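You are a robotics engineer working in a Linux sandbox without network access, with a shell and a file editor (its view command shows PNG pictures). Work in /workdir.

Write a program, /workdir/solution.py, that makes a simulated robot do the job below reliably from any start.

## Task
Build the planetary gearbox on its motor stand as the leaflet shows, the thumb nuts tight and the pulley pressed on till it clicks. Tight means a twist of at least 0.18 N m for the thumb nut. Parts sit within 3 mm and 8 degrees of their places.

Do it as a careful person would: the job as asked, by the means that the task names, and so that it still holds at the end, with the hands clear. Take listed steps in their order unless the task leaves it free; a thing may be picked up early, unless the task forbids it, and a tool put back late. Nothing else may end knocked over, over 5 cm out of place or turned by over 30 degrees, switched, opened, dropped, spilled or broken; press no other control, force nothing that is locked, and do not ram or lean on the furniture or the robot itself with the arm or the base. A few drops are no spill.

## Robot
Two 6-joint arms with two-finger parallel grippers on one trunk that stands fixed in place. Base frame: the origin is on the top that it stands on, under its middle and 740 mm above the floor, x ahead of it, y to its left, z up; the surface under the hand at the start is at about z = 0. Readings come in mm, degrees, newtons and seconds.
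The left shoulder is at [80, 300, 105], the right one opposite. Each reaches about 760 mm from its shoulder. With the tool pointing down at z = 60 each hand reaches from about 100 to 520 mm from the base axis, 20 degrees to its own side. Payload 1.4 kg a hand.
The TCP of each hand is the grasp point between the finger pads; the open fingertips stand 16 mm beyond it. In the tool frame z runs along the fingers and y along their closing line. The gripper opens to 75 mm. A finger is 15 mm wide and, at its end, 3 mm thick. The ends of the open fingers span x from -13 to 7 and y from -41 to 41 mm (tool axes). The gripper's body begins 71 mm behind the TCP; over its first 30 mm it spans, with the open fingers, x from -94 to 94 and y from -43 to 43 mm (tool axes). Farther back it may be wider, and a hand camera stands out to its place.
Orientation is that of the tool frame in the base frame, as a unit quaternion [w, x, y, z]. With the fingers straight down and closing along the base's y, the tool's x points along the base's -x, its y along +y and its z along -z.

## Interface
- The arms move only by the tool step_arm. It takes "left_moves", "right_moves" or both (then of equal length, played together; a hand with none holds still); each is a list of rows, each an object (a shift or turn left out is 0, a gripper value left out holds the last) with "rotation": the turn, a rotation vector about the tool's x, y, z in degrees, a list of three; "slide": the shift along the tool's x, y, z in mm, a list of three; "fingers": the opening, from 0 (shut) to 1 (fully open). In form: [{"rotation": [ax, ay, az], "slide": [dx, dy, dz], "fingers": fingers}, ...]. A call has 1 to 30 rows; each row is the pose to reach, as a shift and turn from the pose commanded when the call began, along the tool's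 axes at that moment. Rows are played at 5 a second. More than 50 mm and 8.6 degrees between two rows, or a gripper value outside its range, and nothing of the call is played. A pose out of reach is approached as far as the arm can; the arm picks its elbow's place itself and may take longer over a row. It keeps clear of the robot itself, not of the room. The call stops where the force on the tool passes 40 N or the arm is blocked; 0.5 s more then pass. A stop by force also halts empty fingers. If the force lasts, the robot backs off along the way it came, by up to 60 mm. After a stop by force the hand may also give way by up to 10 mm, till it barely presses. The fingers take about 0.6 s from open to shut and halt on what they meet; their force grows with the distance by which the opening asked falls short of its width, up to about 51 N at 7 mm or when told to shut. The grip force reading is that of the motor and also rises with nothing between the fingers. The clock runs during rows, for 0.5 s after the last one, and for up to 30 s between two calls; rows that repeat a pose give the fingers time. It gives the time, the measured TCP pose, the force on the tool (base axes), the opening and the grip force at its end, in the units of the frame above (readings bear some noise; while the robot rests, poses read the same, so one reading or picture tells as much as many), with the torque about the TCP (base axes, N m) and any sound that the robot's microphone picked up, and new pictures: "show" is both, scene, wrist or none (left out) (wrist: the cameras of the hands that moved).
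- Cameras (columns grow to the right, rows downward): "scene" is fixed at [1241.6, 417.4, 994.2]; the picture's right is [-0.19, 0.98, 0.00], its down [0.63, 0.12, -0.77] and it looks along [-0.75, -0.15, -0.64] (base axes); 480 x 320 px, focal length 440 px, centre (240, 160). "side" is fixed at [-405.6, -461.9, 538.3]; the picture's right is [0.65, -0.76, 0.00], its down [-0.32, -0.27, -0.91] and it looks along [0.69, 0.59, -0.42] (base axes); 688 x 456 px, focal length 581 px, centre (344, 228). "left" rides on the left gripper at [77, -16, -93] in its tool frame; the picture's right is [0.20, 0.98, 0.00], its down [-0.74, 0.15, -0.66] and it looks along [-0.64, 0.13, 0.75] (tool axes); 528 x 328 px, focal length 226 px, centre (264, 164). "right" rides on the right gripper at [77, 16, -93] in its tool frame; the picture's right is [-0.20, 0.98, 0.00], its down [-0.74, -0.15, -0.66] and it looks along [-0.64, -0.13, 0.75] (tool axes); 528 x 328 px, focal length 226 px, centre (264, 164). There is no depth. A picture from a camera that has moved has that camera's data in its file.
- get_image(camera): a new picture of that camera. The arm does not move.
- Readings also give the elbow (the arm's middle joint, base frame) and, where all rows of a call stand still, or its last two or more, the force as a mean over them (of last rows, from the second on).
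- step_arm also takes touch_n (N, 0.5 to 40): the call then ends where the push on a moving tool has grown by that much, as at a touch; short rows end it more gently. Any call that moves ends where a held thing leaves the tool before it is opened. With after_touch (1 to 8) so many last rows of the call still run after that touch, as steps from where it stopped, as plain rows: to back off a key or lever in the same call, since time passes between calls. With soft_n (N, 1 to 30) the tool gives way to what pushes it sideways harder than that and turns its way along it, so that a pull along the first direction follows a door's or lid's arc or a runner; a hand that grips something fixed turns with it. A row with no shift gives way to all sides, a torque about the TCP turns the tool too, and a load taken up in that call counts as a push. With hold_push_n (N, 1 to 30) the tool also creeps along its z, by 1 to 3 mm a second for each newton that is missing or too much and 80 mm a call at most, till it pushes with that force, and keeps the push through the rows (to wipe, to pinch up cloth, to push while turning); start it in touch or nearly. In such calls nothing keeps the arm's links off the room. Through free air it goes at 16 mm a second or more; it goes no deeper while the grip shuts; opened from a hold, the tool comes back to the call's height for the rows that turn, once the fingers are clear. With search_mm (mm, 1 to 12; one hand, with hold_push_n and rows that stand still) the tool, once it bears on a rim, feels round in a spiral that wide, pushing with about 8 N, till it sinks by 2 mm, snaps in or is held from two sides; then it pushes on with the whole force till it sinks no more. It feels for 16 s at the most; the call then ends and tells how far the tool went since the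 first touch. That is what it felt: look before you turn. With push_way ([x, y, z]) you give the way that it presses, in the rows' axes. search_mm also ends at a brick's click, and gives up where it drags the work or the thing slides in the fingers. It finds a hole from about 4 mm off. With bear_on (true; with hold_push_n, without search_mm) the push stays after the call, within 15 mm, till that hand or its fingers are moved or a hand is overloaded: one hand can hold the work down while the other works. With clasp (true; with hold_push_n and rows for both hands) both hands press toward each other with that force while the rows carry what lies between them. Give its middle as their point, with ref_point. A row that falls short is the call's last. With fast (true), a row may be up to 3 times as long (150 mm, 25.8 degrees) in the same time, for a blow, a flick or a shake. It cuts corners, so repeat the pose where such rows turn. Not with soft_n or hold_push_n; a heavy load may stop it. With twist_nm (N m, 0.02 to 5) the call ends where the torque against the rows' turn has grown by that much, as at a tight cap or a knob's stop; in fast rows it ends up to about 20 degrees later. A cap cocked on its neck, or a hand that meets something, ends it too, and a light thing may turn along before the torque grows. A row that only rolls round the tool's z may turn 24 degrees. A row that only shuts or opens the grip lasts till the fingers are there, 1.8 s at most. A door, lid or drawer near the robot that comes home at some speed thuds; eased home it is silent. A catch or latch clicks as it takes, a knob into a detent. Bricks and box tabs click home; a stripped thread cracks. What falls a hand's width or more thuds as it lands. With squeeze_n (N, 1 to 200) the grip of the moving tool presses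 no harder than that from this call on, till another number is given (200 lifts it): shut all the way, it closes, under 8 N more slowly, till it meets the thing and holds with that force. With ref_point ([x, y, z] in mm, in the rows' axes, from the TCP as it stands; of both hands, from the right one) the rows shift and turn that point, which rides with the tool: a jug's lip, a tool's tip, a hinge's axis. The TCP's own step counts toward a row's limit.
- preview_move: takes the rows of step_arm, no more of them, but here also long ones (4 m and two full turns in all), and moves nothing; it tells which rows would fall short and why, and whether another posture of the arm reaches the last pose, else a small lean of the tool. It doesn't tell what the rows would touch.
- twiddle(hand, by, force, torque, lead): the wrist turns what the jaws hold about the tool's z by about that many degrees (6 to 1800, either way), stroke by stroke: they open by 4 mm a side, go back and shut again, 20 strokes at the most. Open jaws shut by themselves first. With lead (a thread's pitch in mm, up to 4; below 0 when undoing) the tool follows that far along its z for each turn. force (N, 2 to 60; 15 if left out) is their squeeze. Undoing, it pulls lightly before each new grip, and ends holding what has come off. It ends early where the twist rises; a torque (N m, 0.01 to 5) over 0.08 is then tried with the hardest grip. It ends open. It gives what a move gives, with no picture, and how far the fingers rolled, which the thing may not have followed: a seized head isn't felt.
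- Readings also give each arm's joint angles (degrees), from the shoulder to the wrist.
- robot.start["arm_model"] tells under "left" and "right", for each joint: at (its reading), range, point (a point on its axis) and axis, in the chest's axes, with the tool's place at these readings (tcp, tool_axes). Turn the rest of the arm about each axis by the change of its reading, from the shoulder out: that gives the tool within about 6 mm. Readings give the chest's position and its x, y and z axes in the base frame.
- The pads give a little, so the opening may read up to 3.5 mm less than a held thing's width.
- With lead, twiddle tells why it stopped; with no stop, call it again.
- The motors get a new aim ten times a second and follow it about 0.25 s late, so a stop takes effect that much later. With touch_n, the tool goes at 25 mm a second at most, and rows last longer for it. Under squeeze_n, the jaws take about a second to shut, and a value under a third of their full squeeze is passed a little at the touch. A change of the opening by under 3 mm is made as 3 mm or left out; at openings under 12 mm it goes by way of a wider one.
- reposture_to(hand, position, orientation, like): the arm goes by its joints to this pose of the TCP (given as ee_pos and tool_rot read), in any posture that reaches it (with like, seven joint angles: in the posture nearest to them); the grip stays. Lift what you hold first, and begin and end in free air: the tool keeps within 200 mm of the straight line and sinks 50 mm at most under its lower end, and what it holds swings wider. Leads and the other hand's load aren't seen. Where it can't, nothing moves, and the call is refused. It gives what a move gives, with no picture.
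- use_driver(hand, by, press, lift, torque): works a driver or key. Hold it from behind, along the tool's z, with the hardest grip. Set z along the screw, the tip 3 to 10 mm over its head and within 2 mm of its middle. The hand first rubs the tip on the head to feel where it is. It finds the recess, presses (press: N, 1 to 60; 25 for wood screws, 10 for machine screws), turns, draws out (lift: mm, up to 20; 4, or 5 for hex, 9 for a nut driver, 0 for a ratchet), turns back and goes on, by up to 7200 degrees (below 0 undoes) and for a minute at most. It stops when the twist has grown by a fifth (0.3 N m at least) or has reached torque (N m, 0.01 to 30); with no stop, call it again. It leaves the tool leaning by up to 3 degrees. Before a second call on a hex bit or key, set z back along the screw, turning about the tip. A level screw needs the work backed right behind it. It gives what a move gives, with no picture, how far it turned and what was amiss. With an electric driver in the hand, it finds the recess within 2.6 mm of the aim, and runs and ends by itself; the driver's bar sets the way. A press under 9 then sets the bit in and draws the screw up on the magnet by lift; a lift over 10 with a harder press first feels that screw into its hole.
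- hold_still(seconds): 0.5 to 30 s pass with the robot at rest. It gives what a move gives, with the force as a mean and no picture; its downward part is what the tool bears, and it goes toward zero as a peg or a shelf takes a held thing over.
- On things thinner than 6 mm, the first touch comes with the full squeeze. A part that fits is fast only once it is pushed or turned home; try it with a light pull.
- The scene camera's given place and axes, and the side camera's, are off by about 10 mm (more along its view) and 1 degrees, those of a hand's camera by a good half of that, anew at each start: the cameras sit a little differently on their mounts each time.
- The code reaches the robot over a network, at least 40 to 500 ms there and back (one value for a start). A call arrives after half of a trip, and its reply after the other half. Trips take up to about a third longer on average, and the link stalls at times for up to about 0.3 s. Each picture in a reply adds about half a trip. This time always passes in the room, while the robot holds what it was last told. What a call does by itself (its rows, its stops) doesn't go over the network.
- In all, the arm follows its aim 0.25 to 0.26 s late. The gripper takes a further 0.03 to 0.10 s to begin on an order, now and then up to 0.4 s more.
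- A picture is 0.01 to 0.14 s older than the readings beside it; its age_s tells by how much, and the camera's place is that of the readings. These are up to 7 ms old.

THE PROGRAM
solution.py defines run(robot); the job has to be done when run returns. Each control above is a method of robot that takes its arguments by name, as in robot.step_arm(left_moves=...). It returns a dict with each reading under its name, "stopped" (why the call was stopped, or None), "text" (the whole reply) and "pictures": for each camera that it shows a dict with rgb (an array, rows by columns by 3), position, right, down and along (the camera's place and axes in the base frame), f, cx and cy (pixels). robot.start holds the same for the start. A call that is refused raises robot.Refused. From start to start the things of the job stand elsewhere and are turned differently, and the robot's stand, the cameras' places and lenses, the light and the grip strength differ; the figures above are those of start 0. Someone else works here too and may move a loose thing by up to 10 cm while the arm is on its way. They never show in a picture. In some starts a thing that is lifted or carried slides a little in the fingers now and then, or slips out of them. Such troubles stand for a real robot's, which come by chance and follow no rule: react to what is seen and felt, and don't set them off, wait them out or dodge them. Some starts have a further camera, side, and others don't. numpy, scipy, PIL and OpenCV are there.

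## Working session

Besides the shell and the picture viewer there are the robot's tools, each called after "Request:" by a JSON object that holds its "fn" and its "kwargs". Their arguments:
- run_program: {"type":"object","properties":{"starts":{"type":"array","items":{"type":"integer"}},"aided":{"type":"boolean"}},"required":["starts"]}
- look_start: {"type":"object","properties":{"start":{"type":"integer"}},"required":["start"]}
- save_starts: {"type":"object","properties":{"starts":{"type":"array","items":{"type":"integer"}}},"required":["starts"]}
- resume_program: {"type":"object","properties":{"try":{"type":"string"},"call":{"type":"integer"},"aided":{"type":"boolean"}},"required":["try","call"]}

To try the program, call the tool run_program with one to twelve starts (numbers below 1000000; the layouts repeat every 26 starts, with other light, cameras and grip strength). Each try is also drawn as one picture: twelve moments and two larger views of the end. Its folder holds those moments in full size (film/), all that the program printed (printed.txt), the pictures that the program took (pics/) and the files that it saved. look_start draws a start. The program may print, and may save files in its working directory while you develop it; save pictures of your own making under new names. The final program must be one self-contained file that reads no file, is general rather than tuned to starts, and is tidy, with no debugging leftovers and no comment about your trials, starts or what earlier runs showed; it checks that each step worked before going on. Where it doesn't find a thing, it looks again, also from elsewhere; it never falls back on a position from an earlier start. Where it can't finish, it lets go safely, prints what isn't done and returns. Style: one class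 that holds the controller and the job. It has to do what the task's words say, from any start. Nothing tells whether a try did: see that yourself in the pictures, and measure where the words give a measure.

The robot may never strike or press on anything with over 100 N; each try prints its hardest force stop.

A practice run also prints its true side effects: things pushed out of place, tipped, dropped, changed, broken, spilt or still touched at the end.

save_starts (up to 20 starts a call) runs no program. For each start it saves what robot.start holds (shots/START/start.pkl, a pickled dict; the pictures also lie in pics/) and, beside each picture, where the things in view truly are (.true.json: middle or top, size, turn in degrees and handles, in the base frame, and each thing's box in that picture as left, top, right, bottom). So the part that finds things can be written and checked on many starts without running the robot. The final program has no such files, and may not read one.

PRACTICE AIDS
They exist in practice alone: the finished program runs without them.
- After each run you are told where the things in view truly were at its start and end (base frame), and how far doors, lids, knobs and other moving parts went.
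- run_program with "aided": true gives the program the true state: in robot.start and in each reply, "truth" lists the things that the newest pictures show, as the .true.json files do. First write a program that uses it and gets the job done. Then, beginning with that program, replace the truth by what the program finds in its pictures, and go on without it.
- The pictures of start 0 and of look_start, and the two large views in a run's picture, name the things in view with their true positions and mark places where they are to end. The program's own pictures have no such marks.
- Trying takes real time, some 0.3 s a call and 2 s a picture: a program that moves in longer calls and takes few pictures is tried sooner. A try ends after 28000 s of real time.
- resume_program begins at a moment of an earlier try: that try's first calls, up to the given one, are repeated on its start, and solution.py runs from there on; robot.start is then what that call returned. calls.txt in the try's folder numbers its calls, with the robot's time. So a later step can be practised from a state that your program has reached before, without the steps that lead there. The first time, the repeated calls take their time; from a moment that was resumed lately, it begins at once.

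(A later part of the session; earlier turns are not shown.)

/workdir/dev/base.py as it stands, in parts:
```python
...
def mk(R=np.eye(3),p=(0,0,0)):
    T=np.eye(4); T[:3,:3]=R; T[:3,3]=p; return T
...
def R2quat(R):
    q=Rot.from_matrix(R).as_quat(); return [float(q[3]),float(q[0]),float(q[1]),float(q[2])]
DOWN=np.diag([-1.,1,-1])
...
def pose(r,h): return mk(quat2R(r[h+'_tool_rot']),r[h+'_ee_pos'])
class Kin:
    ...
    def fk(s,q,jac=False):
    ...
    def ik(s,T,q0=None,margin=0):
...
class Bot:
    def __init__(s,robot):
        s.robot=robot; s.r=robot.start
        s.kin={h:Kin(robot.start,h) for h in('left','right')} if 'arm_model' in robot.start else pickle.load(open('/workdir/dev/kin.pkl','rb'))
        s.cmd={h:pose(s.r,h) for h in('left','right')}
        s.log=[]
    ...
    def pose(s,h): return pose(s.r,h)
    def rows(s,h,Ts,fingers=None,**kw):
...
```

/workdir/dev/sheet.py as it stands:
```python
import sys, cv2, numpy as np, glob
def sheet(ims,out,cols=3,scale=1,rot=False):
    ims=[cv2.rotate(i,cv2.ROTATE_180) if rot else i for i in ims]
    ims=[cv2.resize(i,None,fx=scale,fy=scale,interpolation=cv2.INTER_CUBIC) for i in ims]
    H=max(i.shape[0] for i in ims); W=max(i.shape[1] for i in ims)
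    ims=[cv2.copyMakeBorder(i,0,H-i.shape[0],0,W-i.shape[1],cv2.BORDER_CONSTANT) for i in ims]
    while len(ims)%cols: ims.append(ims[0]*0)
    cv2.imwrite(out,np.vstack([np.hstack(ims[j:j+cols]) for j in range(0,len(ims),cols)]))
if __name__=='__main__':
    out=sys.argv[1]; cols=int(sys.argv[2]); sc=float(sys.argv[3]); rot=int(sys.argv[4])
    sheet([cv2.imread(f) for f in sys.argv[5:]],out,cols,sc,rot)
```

Request:
{"fn": "run_program", "kwargs": {"starts": [1,2,14], "aided": true}}

```text
start 1: the program ran to its end; ended at 224 s after 168 calls; force stops 1, the hardest at 75 N; side effects: none; picture: runs/007_start1/film.png
truly, at the start (base frame, mm): gearbox motor stand middle [331.0, 153.0, 61.0], turned 114.0 degrees; planet carrier middle [253.0, 536.0, 12.0], turned 26.0 degrees; sun gear middle [206.0, 160.0, 7.0], turned 91.0 degrees; planet gear middle [135.0, -35.0, 7.0], turned -115.0 degrees; planet gear middle [149.0, -220.0, 7.0], turned -5.0 degrees; planet gear middle [449.0, -128.0, 7.0], turned 22.0 degrees; ring gear middle [473.0, 332.0, 12.0], turned -104.0 degrees; geared carrier plate middle [418.0, 656.0, 12.0], turned -168.0 degrees; planet carrier middle [386.0, 472.0, 12.0], turned 170.0 degrees; planet gear middle [325.0, 299.0, 7.0], turned -119.0 degrees; planet gear middle [121.0, 42.0, 7.0], turned -85.0 degrees; planet gear middle [494.0, -19.0, 7.0], turned -109.0 degrees; ring gear middle [257.0, 397.0, 12.0], turned -179.0 degrees; output plate middle [244.0, 664.0, 18.0], turned 148.0 degrees; gearbox cover middle [385.0, -25.0, 7.0], turned -87.0 degrees; ball bearing middle [49.0, -90.0, 5.0], turned -70.0 degrees
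truly, at the end (base frame, mm): gearbox motor stand middle [331.0, 153.0, 61.0], turned 114.0 degrees; planet carrier middle [253.0, 536.0, 12.0], turned 26.0 degrees; sun gear middle [206.0, 160.0, 7.0], turned 91.0 degrees; planet gear middle [135.0, -35.0, 7.0], turned -115.0 degrees; planet gear middle [149.0, -220.0, 7.0], turned -5.0 degrees; planet gear middle [449.0, -128.0, 7.0], turned 22.0 degrees; ring gear middle [473.0, 332.0, 12.0], turned -104.0 degrees; geared carrier plate middle [418.0, 656.0, 12.0], turned -168.0 degrees; planet carrier middle [386.0, 472.0, 12.0], turned 170.0 degrees; planet gear middle [325.0, 299.0, 7.0], turned -119.0 degrees; planet gear middle [121.0, 42.0, 7.0], turned -85.0 degrees; planet gear middle [494.0, -19.0, 7.0], turned -109.0 degrees; ring gear middle [257.0, 397.0, 12.0], turned -179.0 degrees; output plate middle [244.0, 664.0, 18.0], turned 148.0 degrees; gearbox cover middle [385.0, -25.0, 7.0], turned -87.0 degrees; ball bearing middle [49.0, -90.0, 5.0], turned -70.0 degrees
.09  -7.07] 15.8 [326.39 303.21  53.93]
sun 80 [ 52.5   16.03 107.17  72.7   95.02 -17.46] 23.4 [218.96 138.3   56.87]
STOP stopped in row 4 (left hand): the force on the tool passed its limit at 75 N (the readings are from after the stop); the commanded pose is now the measured one
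sun 65 [ 31.81  -3.24 123.29  60.05  89.94  36.32] 22.7 [225.73 166.29  57.58]
sun 65 [ 58.55  -6.   125.81  60.25  90.1  -56.94] 22.7 [201.58 139.77  57.58]
sun 25 [ 38.75 -45.46 154.72  30.87  83.06  -8.32] 15.8 [209.86 162.03  53.93]
left hand out of reach, approached as far as the arm can row 3 (row 3: the arm would meet the robot's body; short by 23.0 mm and 0.0 degrees)
stand 75 [ 4.64 15.56 89.7  85.   59.43 30.97] 0.9 [319.89 174.43 157.08]
left hand out of reach, approached as far as the arm can row 8 (row 8: joint 4 at its end (1 is at the shoulder); short by 4.0 mm and 3.0 degrees)
stand 60 [26.92 15.28 83.24 85.   88.43 34.29] 0.0 [305.04 142.6  145.78]
stand 60 [ 31.76  13.16  85.83  85.    91.05 -54.98] 0.0 [326.83 180.76 145.74]
stand 35 [ 29.95 -15.11 117.38  56.28  90.    -9.47] 0.0 [280.91 181.03 126.85]
stand 10 [ 29.9  -41.31 147.5   27.35  90.    -9.13] 0.0 [273.27 185.42  95.51]
cover 70 [27.03 51.15 49.79 85.   65.91 22.19] 23.3 [391.37 -37.72  69.39]
cover 60 [ 46.19  40.08  66.2   74.75  92.39 -66.69] 10.0 [385.11 -29.47  57.8 ]
cover 60 [36.04 46.23 55.66 80.02 88.21 43.09] 10.0 [381.07 -22.85  57.8 ]
cover 30 [ 39.19  13.92 106.87  30.45  85.95  -7.35] 14.8 [367.74 -41.21  55.74]
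planet 80 [ 8.01 52.33 49.08 85.   67.73 38.73] 35.6 [ 466.19 -153.49   64.47]
planet 65 [ 31.66  43.58  59.81  76.59  89.96 -64.  ] 23.4 [ 450.99 -105.24   57.56]
planet 65 [17.46 48.47 51.24 80.26 90.02 41.79] 23.4 [ 467.71 -141.1    57.56]
planet 25 [ 22.08  12.01 114.48  13.45  85.09  -5.86] 15.2 [ 453.52 -129.83   53.94]
pulley 80 [ 21.6   39.26  72.41  84.08  95.65 -19.75] 21.9 [ 380.61 -206.61   56.9 ]
pulley 65 [ 25.43  16.28 101.41  62.44  90.24 -61.35] 20.7 [ 363.33 -199.3    57.61]
pulley 65 [ 6.32 19.5  97.13 63.57 89.82 39.54] 20.7 [ 374.13 -236.47   57.61]
pulley 25 [ 12.25 -13.52 139.37  14.52  84.59  -6.55] 12.8 [ 362.03 -223.5    54.06]
nut 80 [ 44.05  32.07  83.97  79.57  95.34 -18.94] 24.7 [ 298.04 -111.07   56.86]
nut 65 [ 48.48   9.95 109.25  60.78  89.96 -60.28] 23.4 [ 278.78 -110.39   57.56]
nut 65 [ 27.64  12.96 105.6   61.41  90.01  38.88] 23.4 [ 303.19 -141.52   57.56]
nut 25 [ 33.94 -21.65 144.98  16.69  84.29  -6.82] 15.2 [ 286.79 -133.72   53.94]

start 2: the program ran to its end; ended at 72 s after 55 calls; force stops 0; side effects: none; picture: runs/007_start2/film.png
truly, at the start (base frame, mm): gearbox motor stand middle [379.0, 89.0, 61.0], turned 87.0 degrees; planet carrier middle [192.0, 438.0, 12.0], turned 76.0 degrees; sun gear middle [584.0, -141.0, 7.0], turned 101.0 degrees; planet gear middle [169.0, 296.0, 7.0], turned -22.0 degrees; planet gear middle [315.0, -96.0, 7.0], turned 72.0 degrees; planet gear middle [185.0, -106.0, 7.0], turned 16.0 degrees; ring gear middle [448.0, 252.0, 12.0], turned -19.0 degrees; geared carrier plate middle [465.0, 469.0, 12.0], turned -38.0 degrees; planet carrier middle [297.0, 508.0, 12.0], turned -111.0 degrees; planet gear middle [424.0, -109.0, 7.0], turned 44.0 degrees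; planet gear middle [249.0, -54.0, 7.0], turned 164.0 degrees; planet gear middle [303.0, -216.0, 7.0], turned -168.0 degrees; ring gear middle [274.0, 246.0, 12.0], turned -95.0 degrees; output plate middle [311.0, 398.0, 18.0], turned 171.0 degrees; gearbox cover middle [467.0, -325.0, 7.0], turned -89.0 degrees; ball bearing middle [261.0, 84.0, 5.0], turned 169.0 degrees
truly, at the end (base frame, mm): gearbox motor stand middle [379.0, 89.0, 61.0], turned 87.0 degrees; planet carrier middle [192.0, 438.0, 12.0], turned 76.0 degrees; sun gear middle [584.0, -141.0, 7.0], turned 101.0 degrees; planet gear middle [169.0, 296.0, 7.0], turned -22.0 degrees; planet gear middle [315.0, -96.0, 7.0], turned 72.0 degrees; planet gear middle [185.0, -106.0, 7.0], turned 16.0 degrees; ring gear middle [448.0, 252.0, 12.0], turned -19.0 degrees; geared carrier plate middle [465.0, 469.0, 12.0], turned -38.0 degrees; planet carrier middle [297.0, 508.0, 12.0], turned -111.0 degrees; planet gear middle [424.0, -109.0, 7.0], turned 44.0 degrees; planet gear middle [249.0, -54.0, 7.0], turned 164.0 degrees; planet gear middle [303.0, -216.0, 7.0], turned -168.0 degrees; ring gear middle [274.0, 246.0, 12.0], turned -95.0 degrees; output plate middle [311.0, 398.0, 18.0], turned 171.0 degrees; gearbox cover middle [467.0, -325.0, 7.0], turned -89.0 degrees; ball bearing middle [261.0, 84.0, 5.0], turned 169.0 degrees
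output 80 [-13.71  30.54  86.7   79.14  95.95 -19.73] 13.1 [336.7  400.4   57.01]
output 65 [-31.16  11.66 107.38  61.94  89.24  38.19] 12.4 [313.09 418.65  57.76]
output 65 [ -9.36   8.74 110.86  61.01  91.08 -60.  ] 12.4 [327.84 385.87  57.76]
output 25 [-24.73 -23.08 144.9   19.78  84.3   -7.19] 5.7 [310.97 403.44  54.38]
carrier 80 [-37.14  14.24 109.61  72.35  95.1  -17.36] 18.9 [214.56 451.95  56.94]
carrier 65 [-59.31  -5.23 125.2   60.56  89.64  35.22] 17.9 [184.8  458.49  57.67]
carrier 65 [-30.42  -7.93 127.56  60.71  90.54 -55.88] 17.9 [213.35 434.    57.67]
carrier 25 [-51.94 -47.99 154.86  34.16  82.82  -8.88] 10.7 [189.95 443.1   54.16]
left hand out of reach, approached as far as the arm can row 3 (row 3: the arm would meet the robot's body; short by 34.0 mm and 0.0 degrees)
bearing 80 [47.92 38.03 74.41 83.96 91.44 -5.19] 25.5 [281.93  66.33  56.85]
left hand out of reach, approached as far as the arm can row 7 (row 7: joint 4 at its end (1 is at the shoulder); short by 7.0 mm and 2.0 degrees)
bearing 60 [ 53.9   12.62 105.27  58.95  85.88 -52.91] 22.6 [260.74  63.76  57.52]
bearing 35 [ 42.33  -6.24 128.58  30.77  74.91 -27.35] 18.6 [268.7   77.64  55.46]

start 14: the program ran to its end; ended at 53 s after 45 calls; force stops 0; side effects: none; picture: runs/007_start14/film.png
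truly, at the start (base frame, mm): gearbox motor stand middle [395.0, 227.0, 61.0], turned 166.0 degrees; planet carrier middle [382.0, 539.0, 12.0], turned 97.0 degrees; sun gear middle [644.0, 35.0, 7.0], turned 141.0 degrees; planet gear middle [375.0, -245.0, 7.0], turned 90.0 degrees; planet gear middle [83.0, -83.0, 7.0], turned -68.0 degrees; planet gear middle [216.0, 171.0, 7.0], turned 134.0 degrees; ring gear middle [430.0, 401.0, 12.0], turned -87.0 degrees; geared carrier plate middle [216.0, 255.0, 12.0], turned -112.0 degrees; planet carrier middle [481.0, 534.0, 12.0], turned -25.0 degrees; planet gear middle [116.0, 142.0, 7.0], turned 156.0 degrees; planet gear middle [267.0, -36.0, 7.0], turned 104.0 degrees; planet gear middle [574.0, -23.0, 7.0], turned -12.0 degrees; ring gear middle [283.0, 391.0, 12.0], turned -90.0 degrees; output plate middle [141.0, 428.0, 18.0], turned 125.0 degrees; gearbox cover middle [343.0, 65.0, 7.0], turned -85.0 degrees; ball bearing middle [163.0, -43.0, 5.0], turned 82.0 degrees
truly, at the end (base frame, mm): gearbox motor stand middle [395.0, 227.0, 61.0], turned 166.0 degrees; planet carrier middle [382.0, 539.0, 12.0], turned 97.0 degrees; sun gear middle [644.0, 35.0, 7.0], turned 141.0 degrees; planet gear middle [375.0, -245.0, 7.0], turned 90.0 degrees; planet gear middle [83.0, -83.0, 7.0], turned -68.0 degrees; planet gear middle [216.0, 171.0, 7.0], turned 134.0 degrees; ring gear middle [430.0, 401.0, 12.0], turned -87.0 degrees; geared carrier plate middle [216.0, 255.0, 12.0], turned -112.0 degrees; planet carrier middle [481.0, 534.0, 12.0], turned -25.0 degrees; planet gear middle [116.0, 142.0, 7.0], turned 156.0 degrees; planet gear middle [267.0, -36.0, 7.0], turned 104.0 degrees; planet gear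 middle [574.0, -23.0, 7.0], turned -12.0 degrees; ring gear middle [283.0, 391.0, 12.0], turned -90.0 degrees; output plate middle [141.0, 428.0, 18.0], turned 125.0 degrees; gearbox cover middle [343.0, 65.0, 7.0], turned -85.0 degrees; ball bearing middle [163.0, -43.0, 5.0], turned 82.0 degrees
geared 80 [ 26.15   8.41 116.61  71.02  94.71 -16.29] 19.1 [239.42 240.83  56.95]
geared 65 [  3.89 -10.05 129.29  61.13  89.84  26.12] 17.9 [234.22 268.26  57.67]
geared 65 [ 31.95 -12.38 131.12  61.53  90.3  -45.82] 17.9 [225.89 234.75  57.67]
geared 40 [ 13.18 -36.67 145.87  46.14  86.01  -8.73] 13.6 [228.51 255.49  56.27]
left hand out of reach, approached as far as the arm can row 3 (row 3: the arm would meet the robot's body; short by 10.0 mm and 0.0 degrees)
stand 75 [-10.04  21.84  81.62  85.    58.65  34.72] 0.8 [378.96 246.81 155.93]
left hand out of reach, approached as far as the arm can row 5 (row 5: joint 4 at its end (1 is at the shoulder); short by 7.0 mm and 4.0 degrees)
stand 60 [ 9.23 21.07 75.4  85.   86.79 37.12] 0.1 [373.97 212.62 145.81]
stand 60 [ 16.62  19.18  78.    85.    92.58 -57.53] 0.1 [383.87 249.83 145.84]
stand 35 [ 13.54  -7.14 110.81  54.71  90.    -9.67] 0.0 [341.41 239.84 127.99]
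stand 10 [ 13.49 -31.06 143.27  21.16  90.    -9.37] 0.0 [332.17 242.06  97.52]
```

```bash
cd /workdir; python3 - <<'E'
import sys; sys.path.insert(0,'dev')
from base import *
from sheet import sheet
L=[]
for r in('007_start1','007_start2','007_start14'):
    l=pickle.load(open(f'runs/{r}/log.pkl','rb'))
    for e in l: e['run']=r
    L+=l
pickle.dump(L,open('dev/geo.pkl','wb'))
def crop(e,i):
    im=cv2.rotate(e['pic']['rgb'][:,:,::-1],cv2.ROTATE_180).copy()
    cv2.putText(im,str(i),(110,320),0,0.6,(255,255,255),1)
    return im[100:,100:428]
for n,tags in enumerate([('stand',),('ring','cover'),('planet','sun','geared'),('pulley','nut','bearing')]):
    sheet([crop(e,i) for i,e in enumerate(L) if e['tag'] in tags],f'view/g{n}.png',4 if n else 3,1.5 if n else 1.9)
E
```

```text
(no output)
```

View /workdir/view/g0.png

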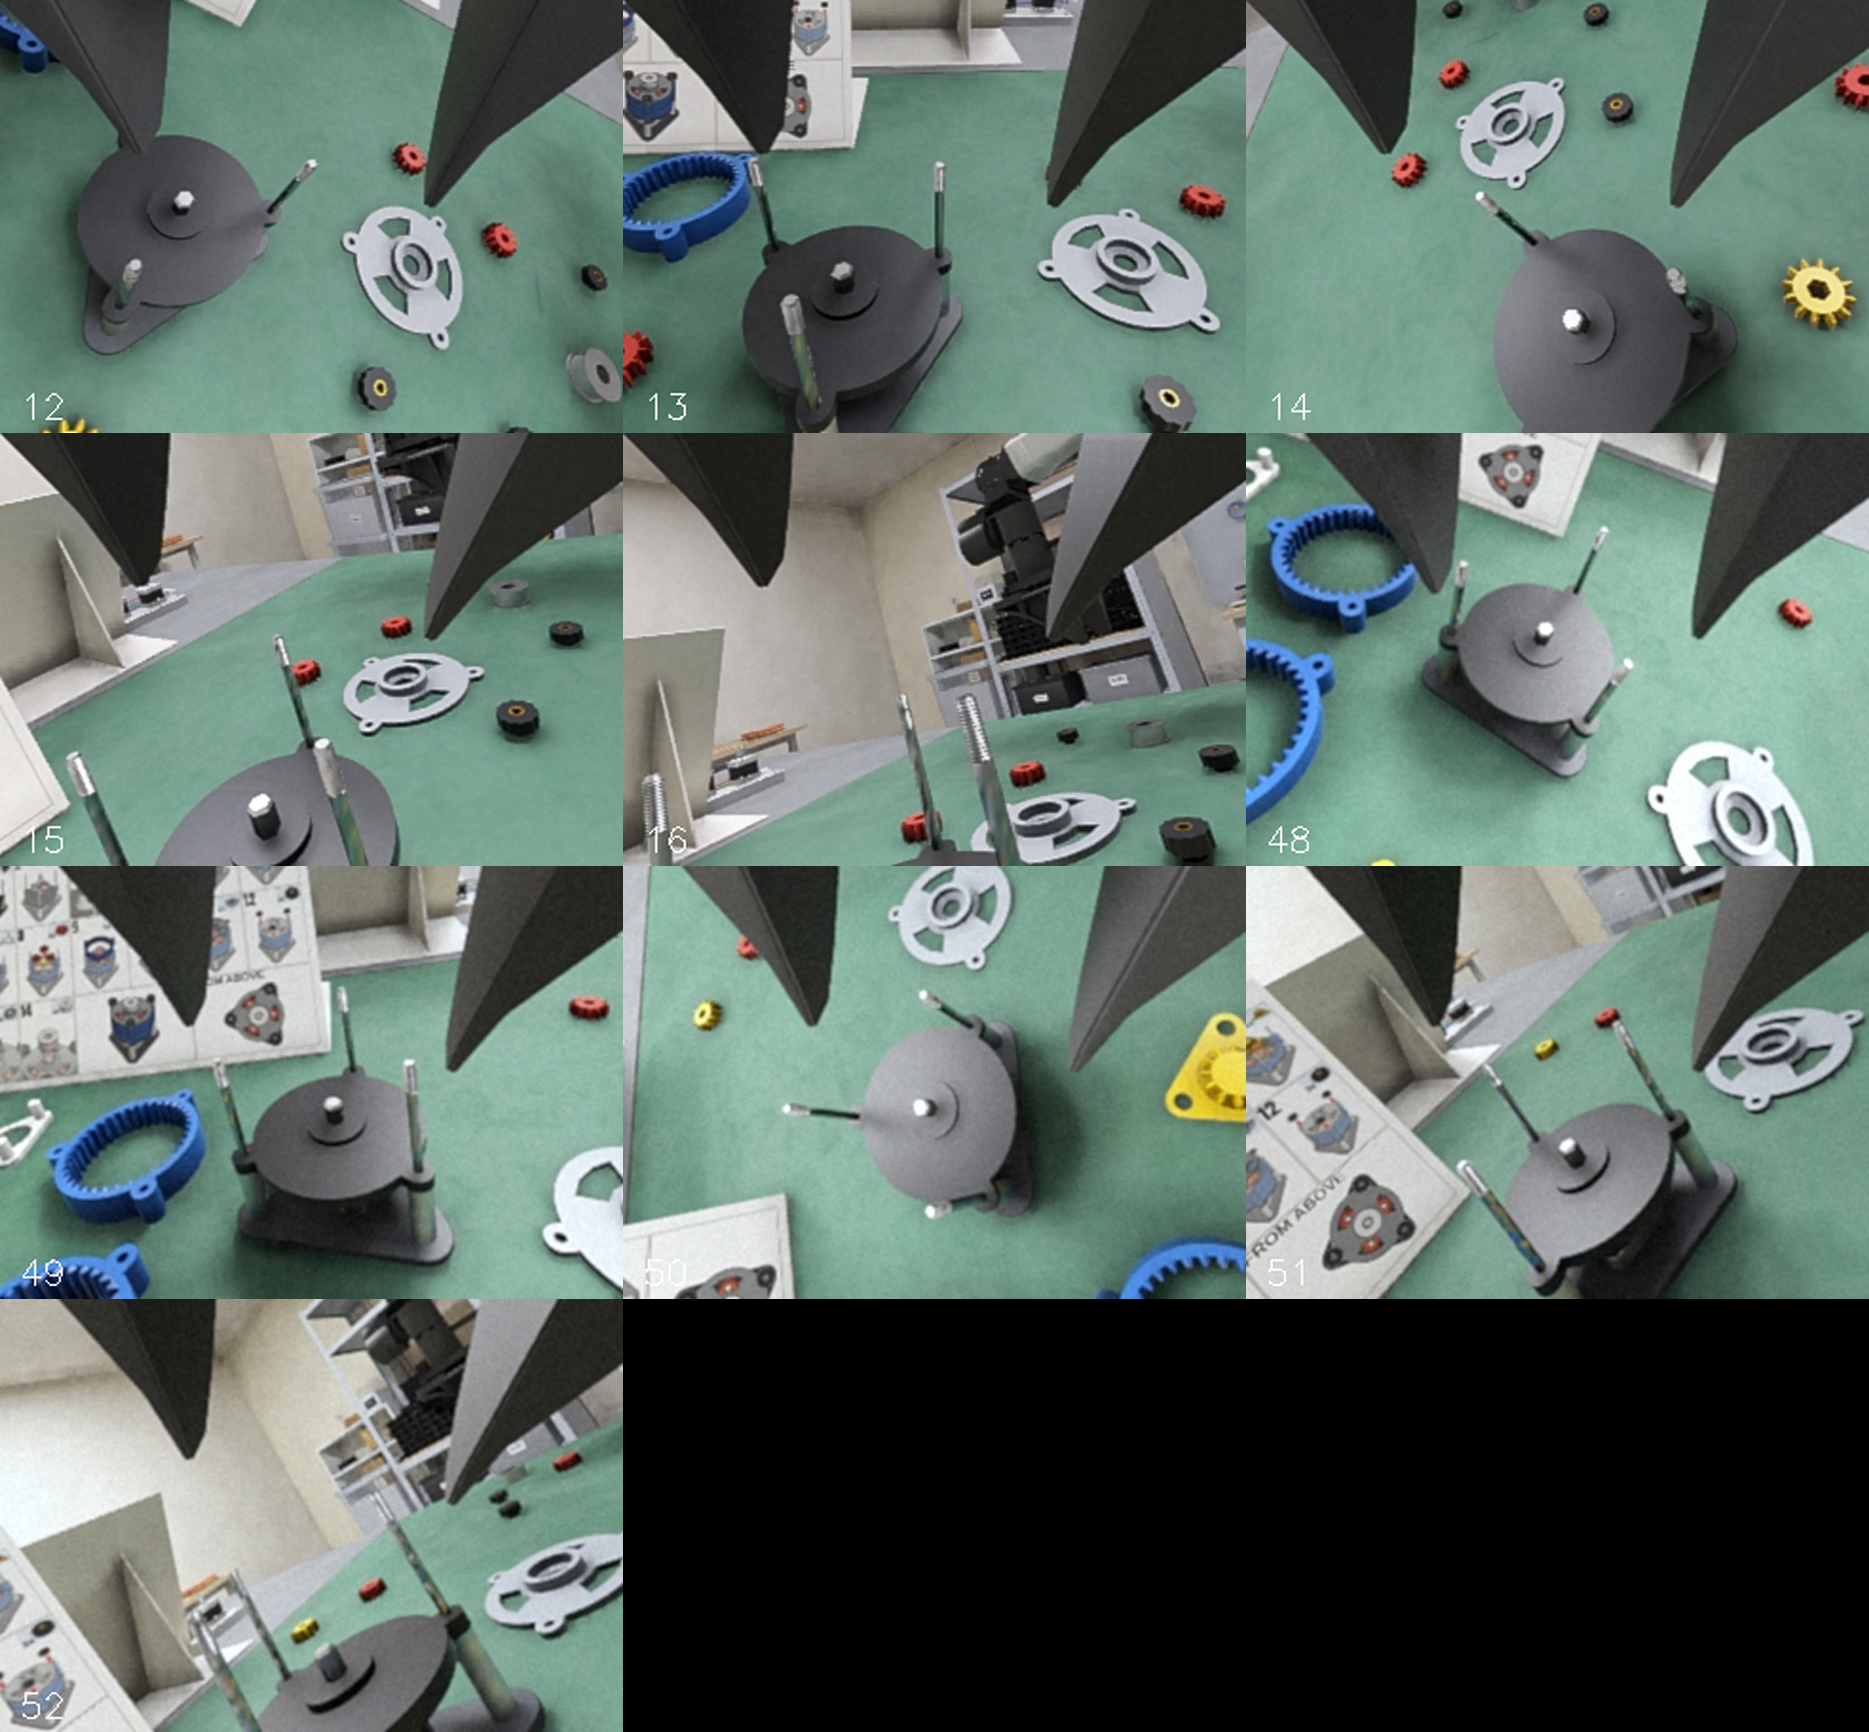

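View /workdir/view/g1.png

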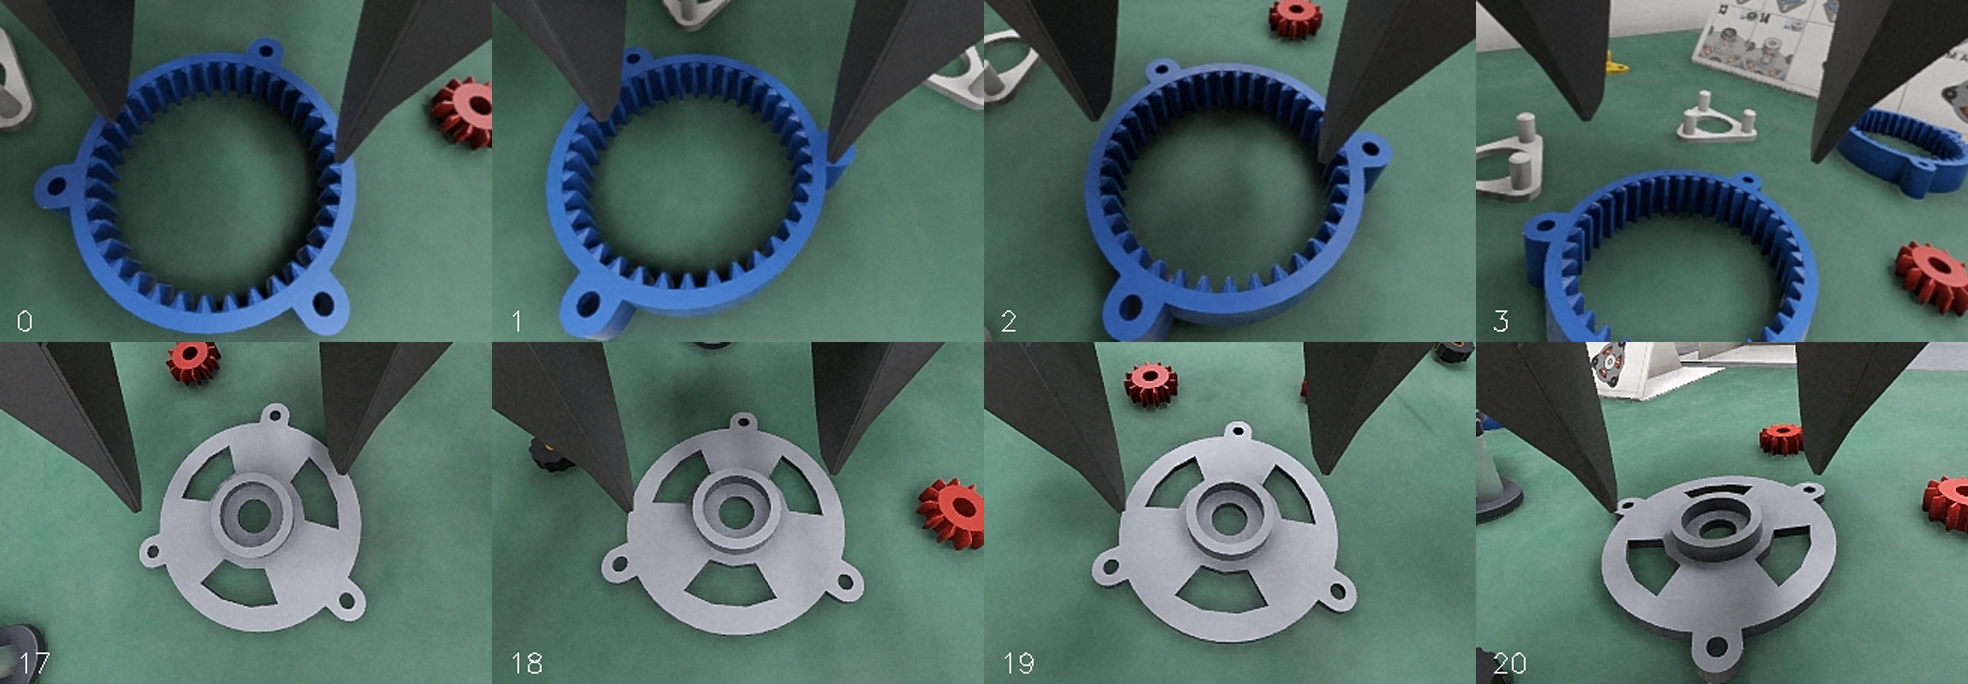

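View /workdir/view/g2.png

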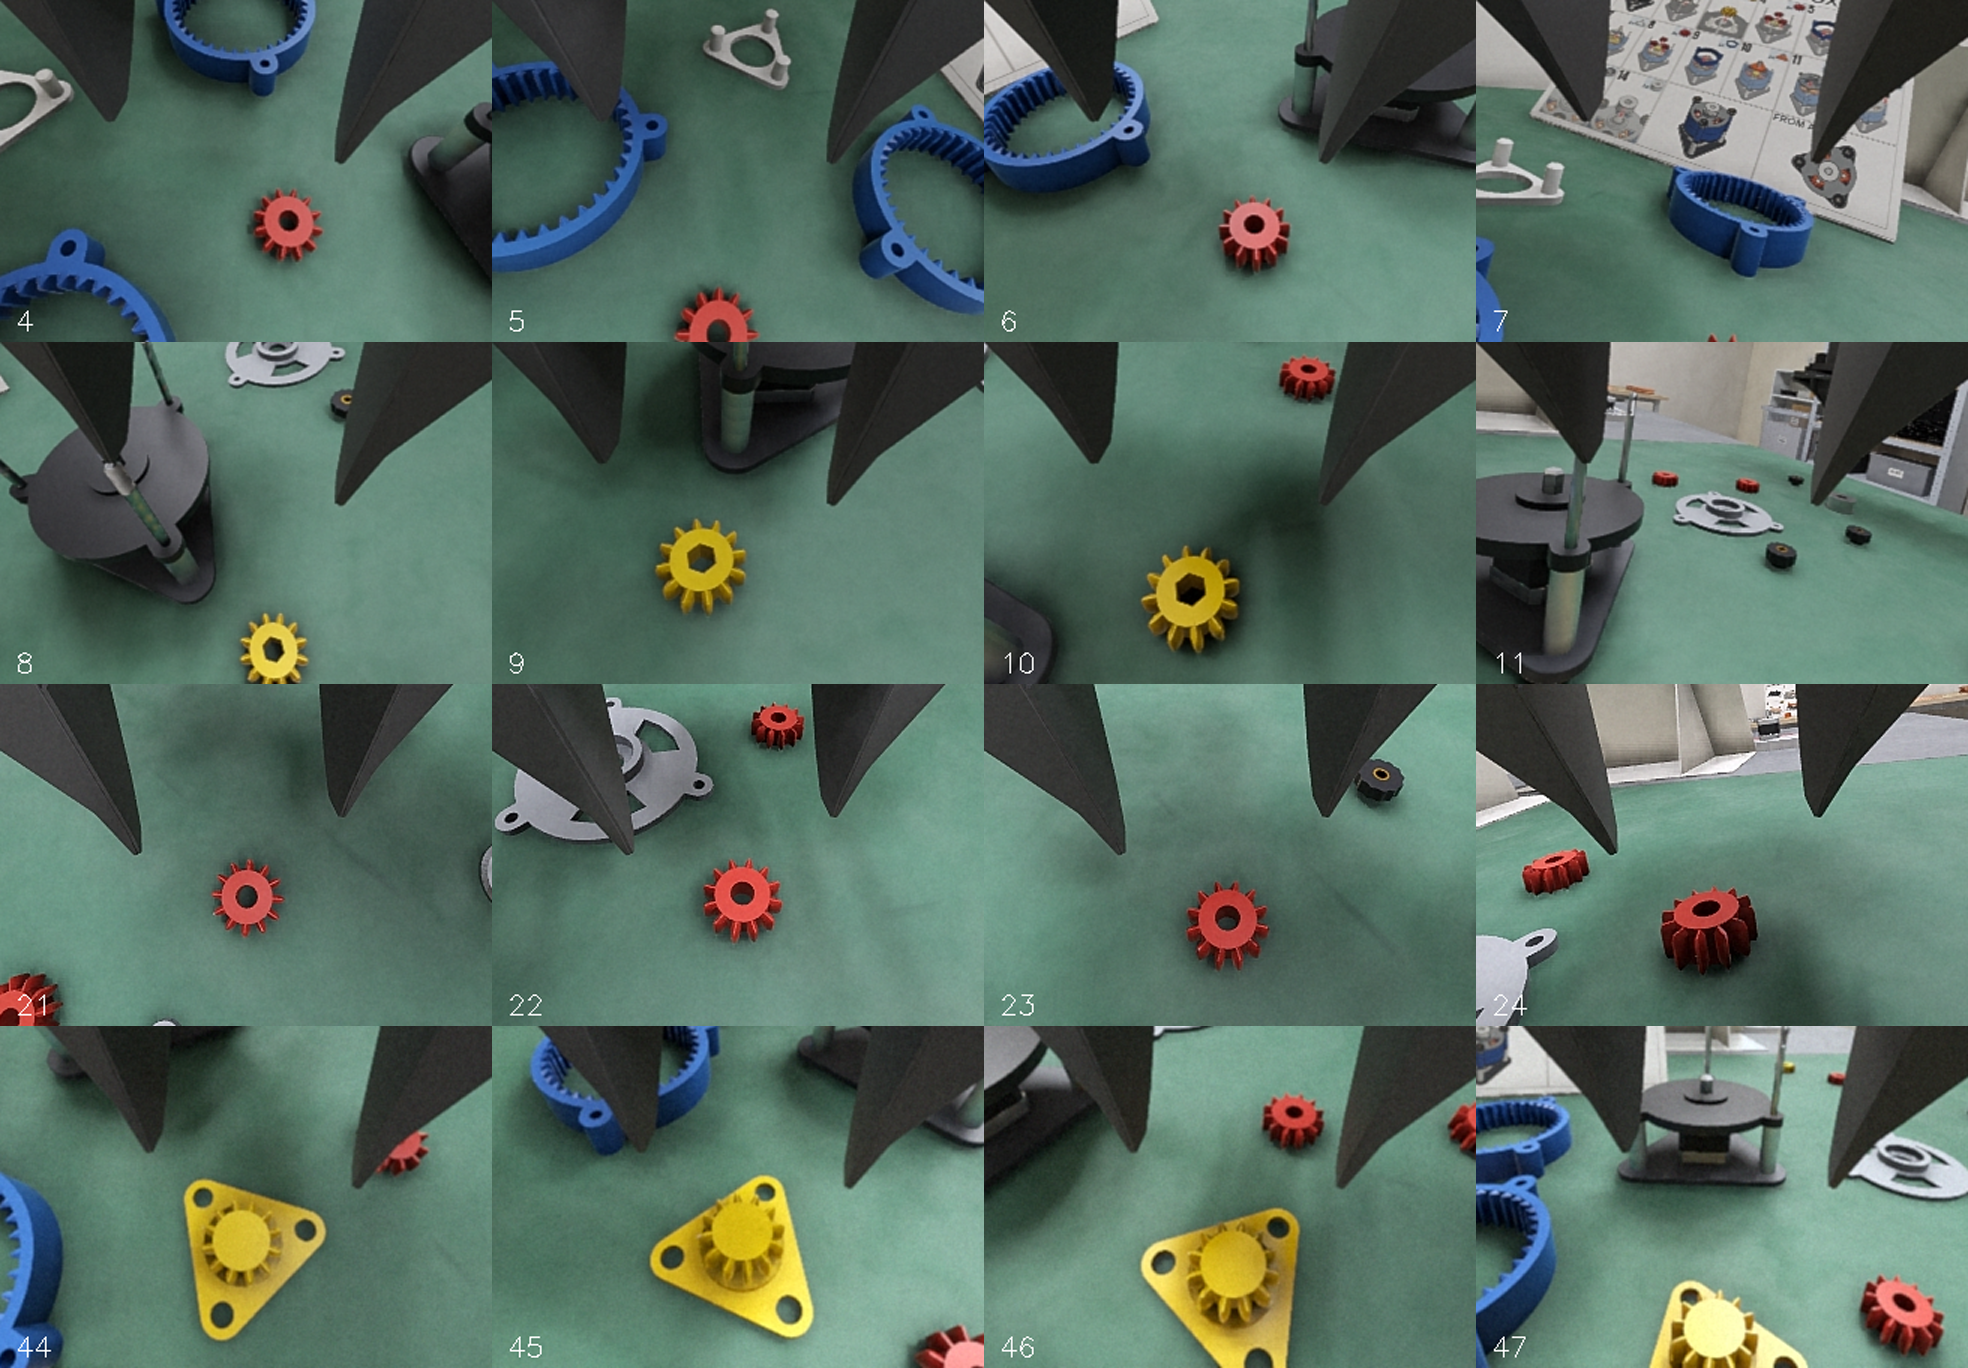

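View /workdir/view/g3.png

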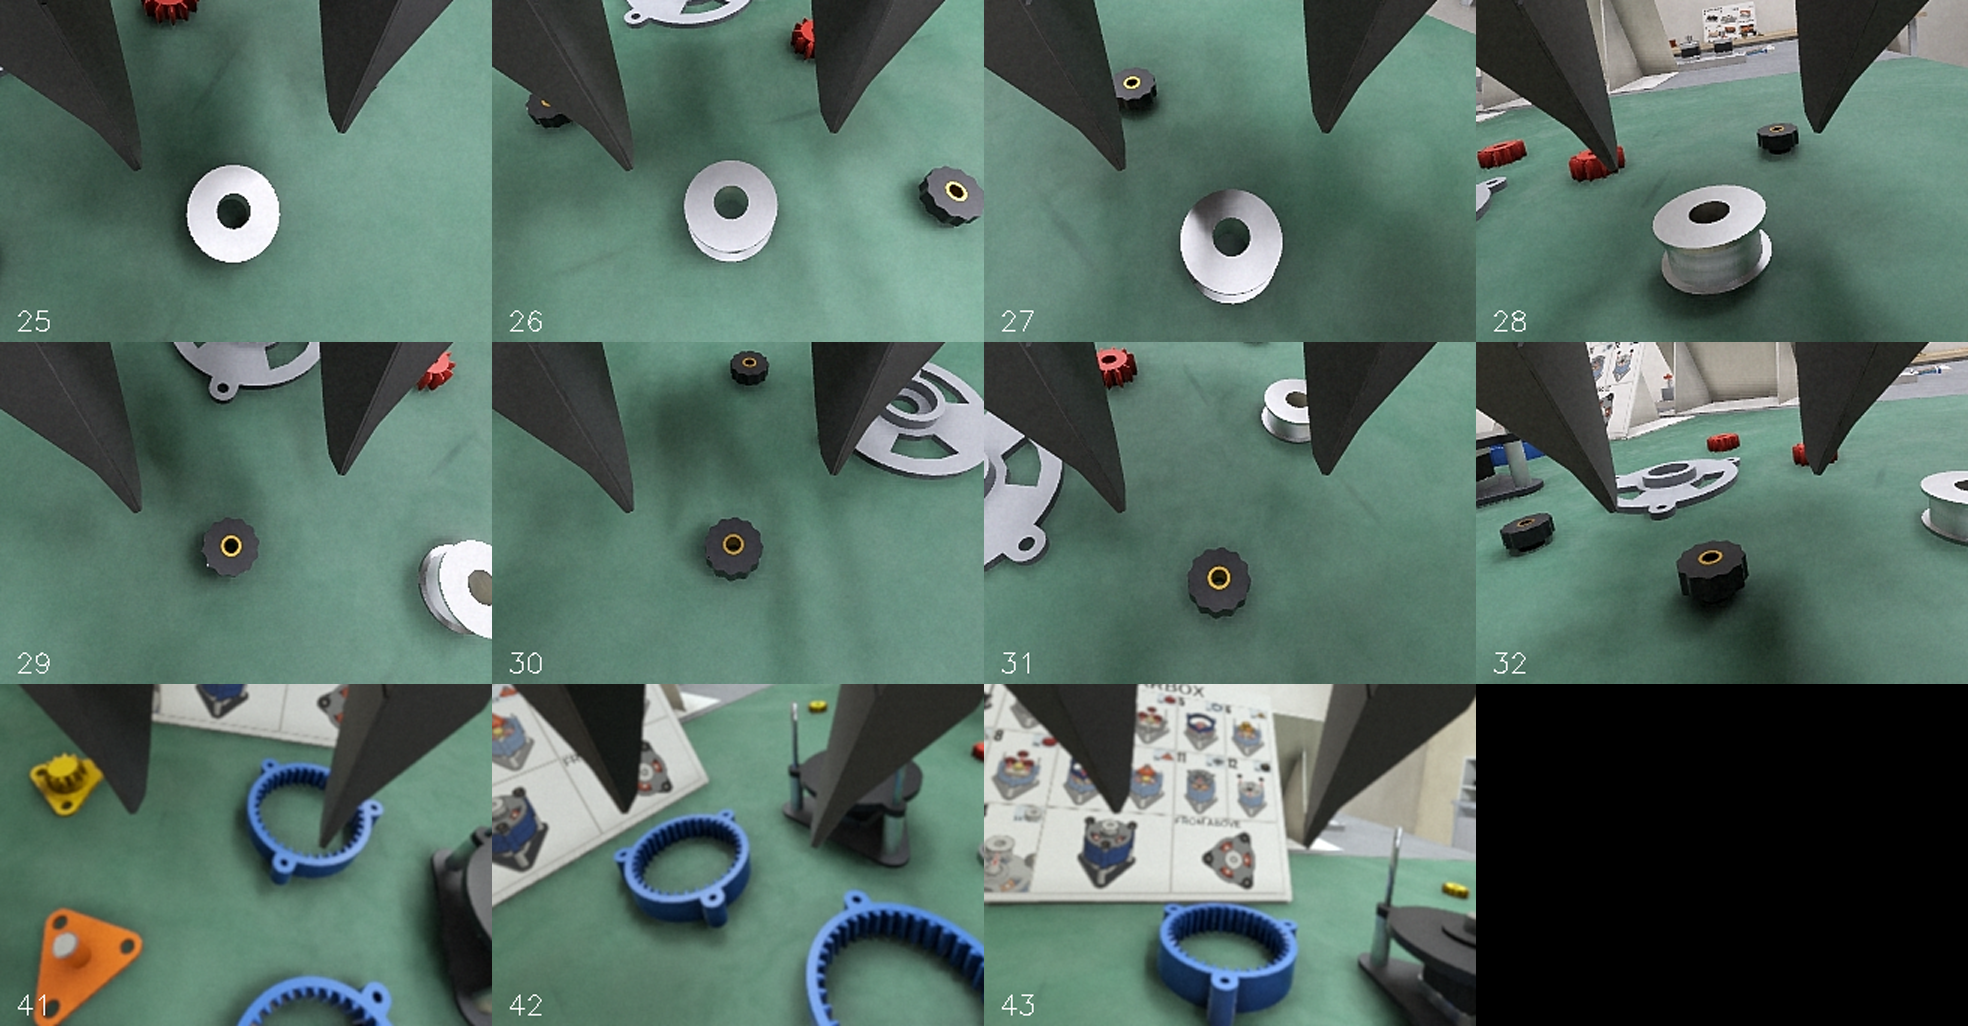

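```bash
cd /workdir; python3 - <<'E'
import sys; sys.path.insert(0,'dev')
from base import *
from sheet import sheet
L=pickle.load(open('dev/geo.pkl','rb'))
def z(i,x,y,sc=1.5,r=45):
    im=cv2.rotate(L[i]['pic']['rgb'][:,:,::-1],cv2.ROTATE_180)
    im=cv2.copyMakeBorder(im,60,60,60,60,cv2.BORDER_CONSTANT)
    x=int(x/sc+160);y=int(y/sc+160)
    return cv2.resize(im[y-r:y+r,x-r:x+r],(480,480),interpolation=cv2.INTER_LANCZOS4)
sheet([z(21,247,213),z(24,233,243),z(9,208,225),z(10,206,255),z(32,236,230,r=35),z(29,230,205,r=35),z(28,236,238,r=55),z(0,290,270,r=55),z(3,120,240,r=55),z(45,245,230,r=60),z(20,240,190,r=55),z(11,80,170,r=55)],'view/a.png',4)
E
```

```text
(no output)
```

View /workdir/view/a.png

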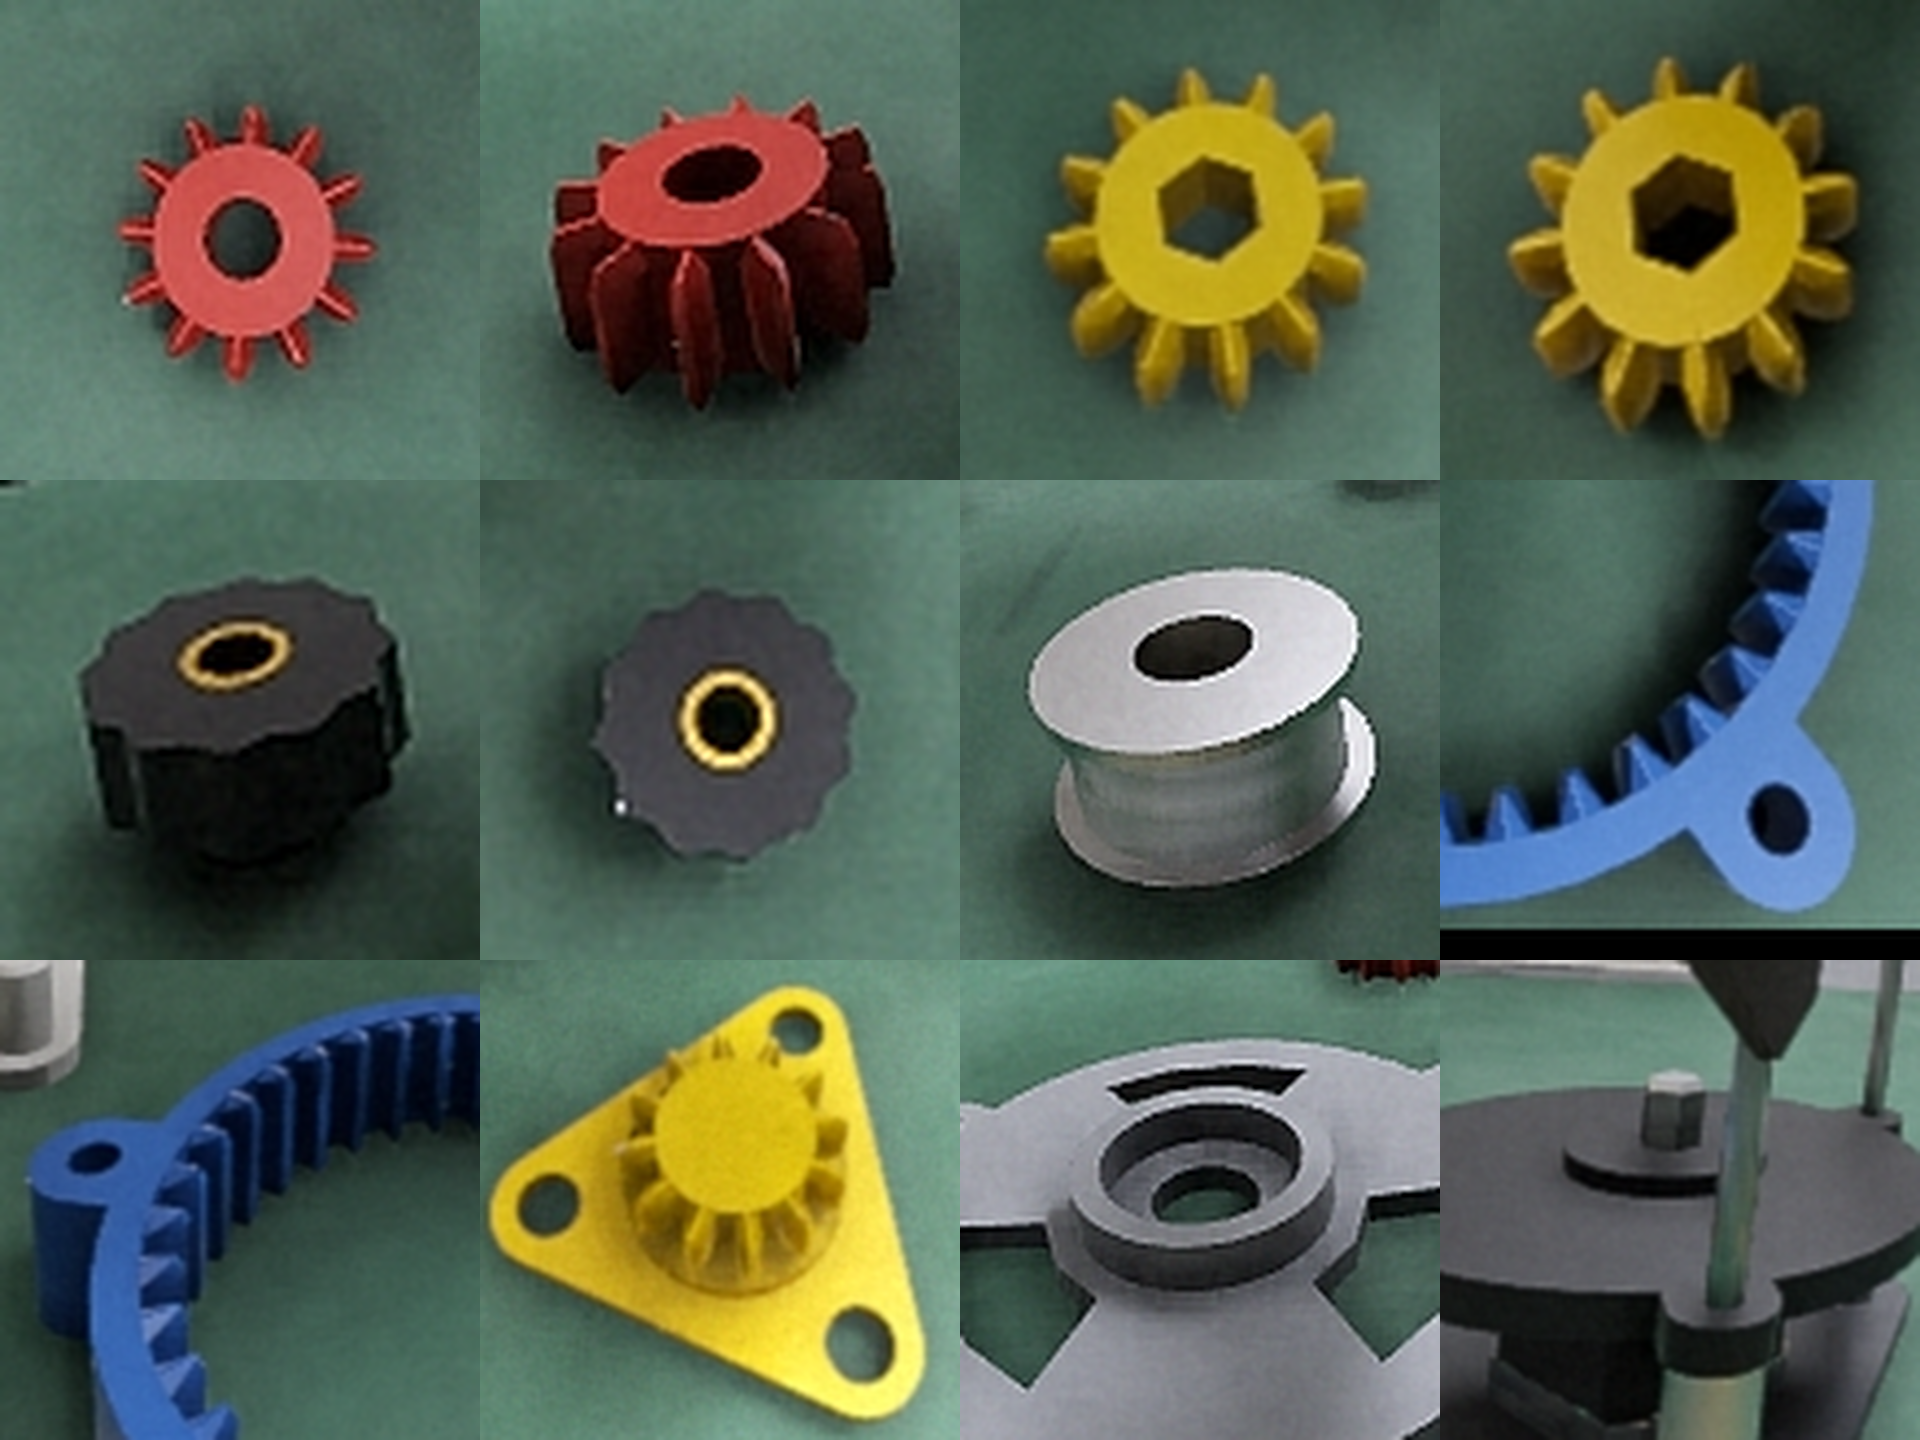

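```bash
cd /workdir; cat > solution.py <<'E'
import sys; sys.path.insert(0,'/workdir/dev')
from base import *
def run(robot):
    b=Bot(robot); h='left'; k=b.kin[h]
    rec=[]
    def note(tag):
        rec.append((tag,b.cmd[h].copy(),b.pose(h),b.q(h),k.ik(b.cmd[h],b.q(h))[0],np.array(b.r[h+'_ft_force']),np.array(b.r[h+'_moment']),b.r['time_s']))
    T0=mk(DOWN,[350,300,90])
    r=robot.reposture_to(hand=h,position=[350,300,90],orientation=R2quat(DOWN)); b.r=r; b.cmd[h]=T0; print(r['text']); note('start')
    b.r=robot.hold_still(seconds=2); note('hold')
    for ax in range(3):
        for s in list(range(1,9))+list(range(7,-9,-1))+list(range(-7,1)):
            T=T0.copy(); T[ax,3]+=s*1.5
            b.rows(h,[T]); note(f'ax{ax}')
    q0,_=k.ik(T0,b.q(h))
    for j in range(6):
        for s in list(range(1,7))+list(range(5,-7,-1))+list(range(-5,1)):
            q=q0.copy(); q[j]+=s*0.4
            b.rows(h,[k.fk(q)]); note(f'j{j}')
    for amp in (2.0,1.2,2.0,1.2):
      for rep in (1,2):
        q0=q0+np.random.uniform(-2,2,6)
        Ts=[]
        n=12//rep
        for i in range(n): Ts+=[k.fk(q0+amp*(1-i/n)*(-1)**i*np.array([1,1,-1,1,1,1]))]*rep
        b.rows(h,[k.fk(q0)]); note('pre')
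        b.rows(h,Ts+[k.fk(q0)]); note(f'dither{amp} {rep}')
    pickle.dump(rec,open('rec.pkl','wb'))
E
```

```text
(no output)
```

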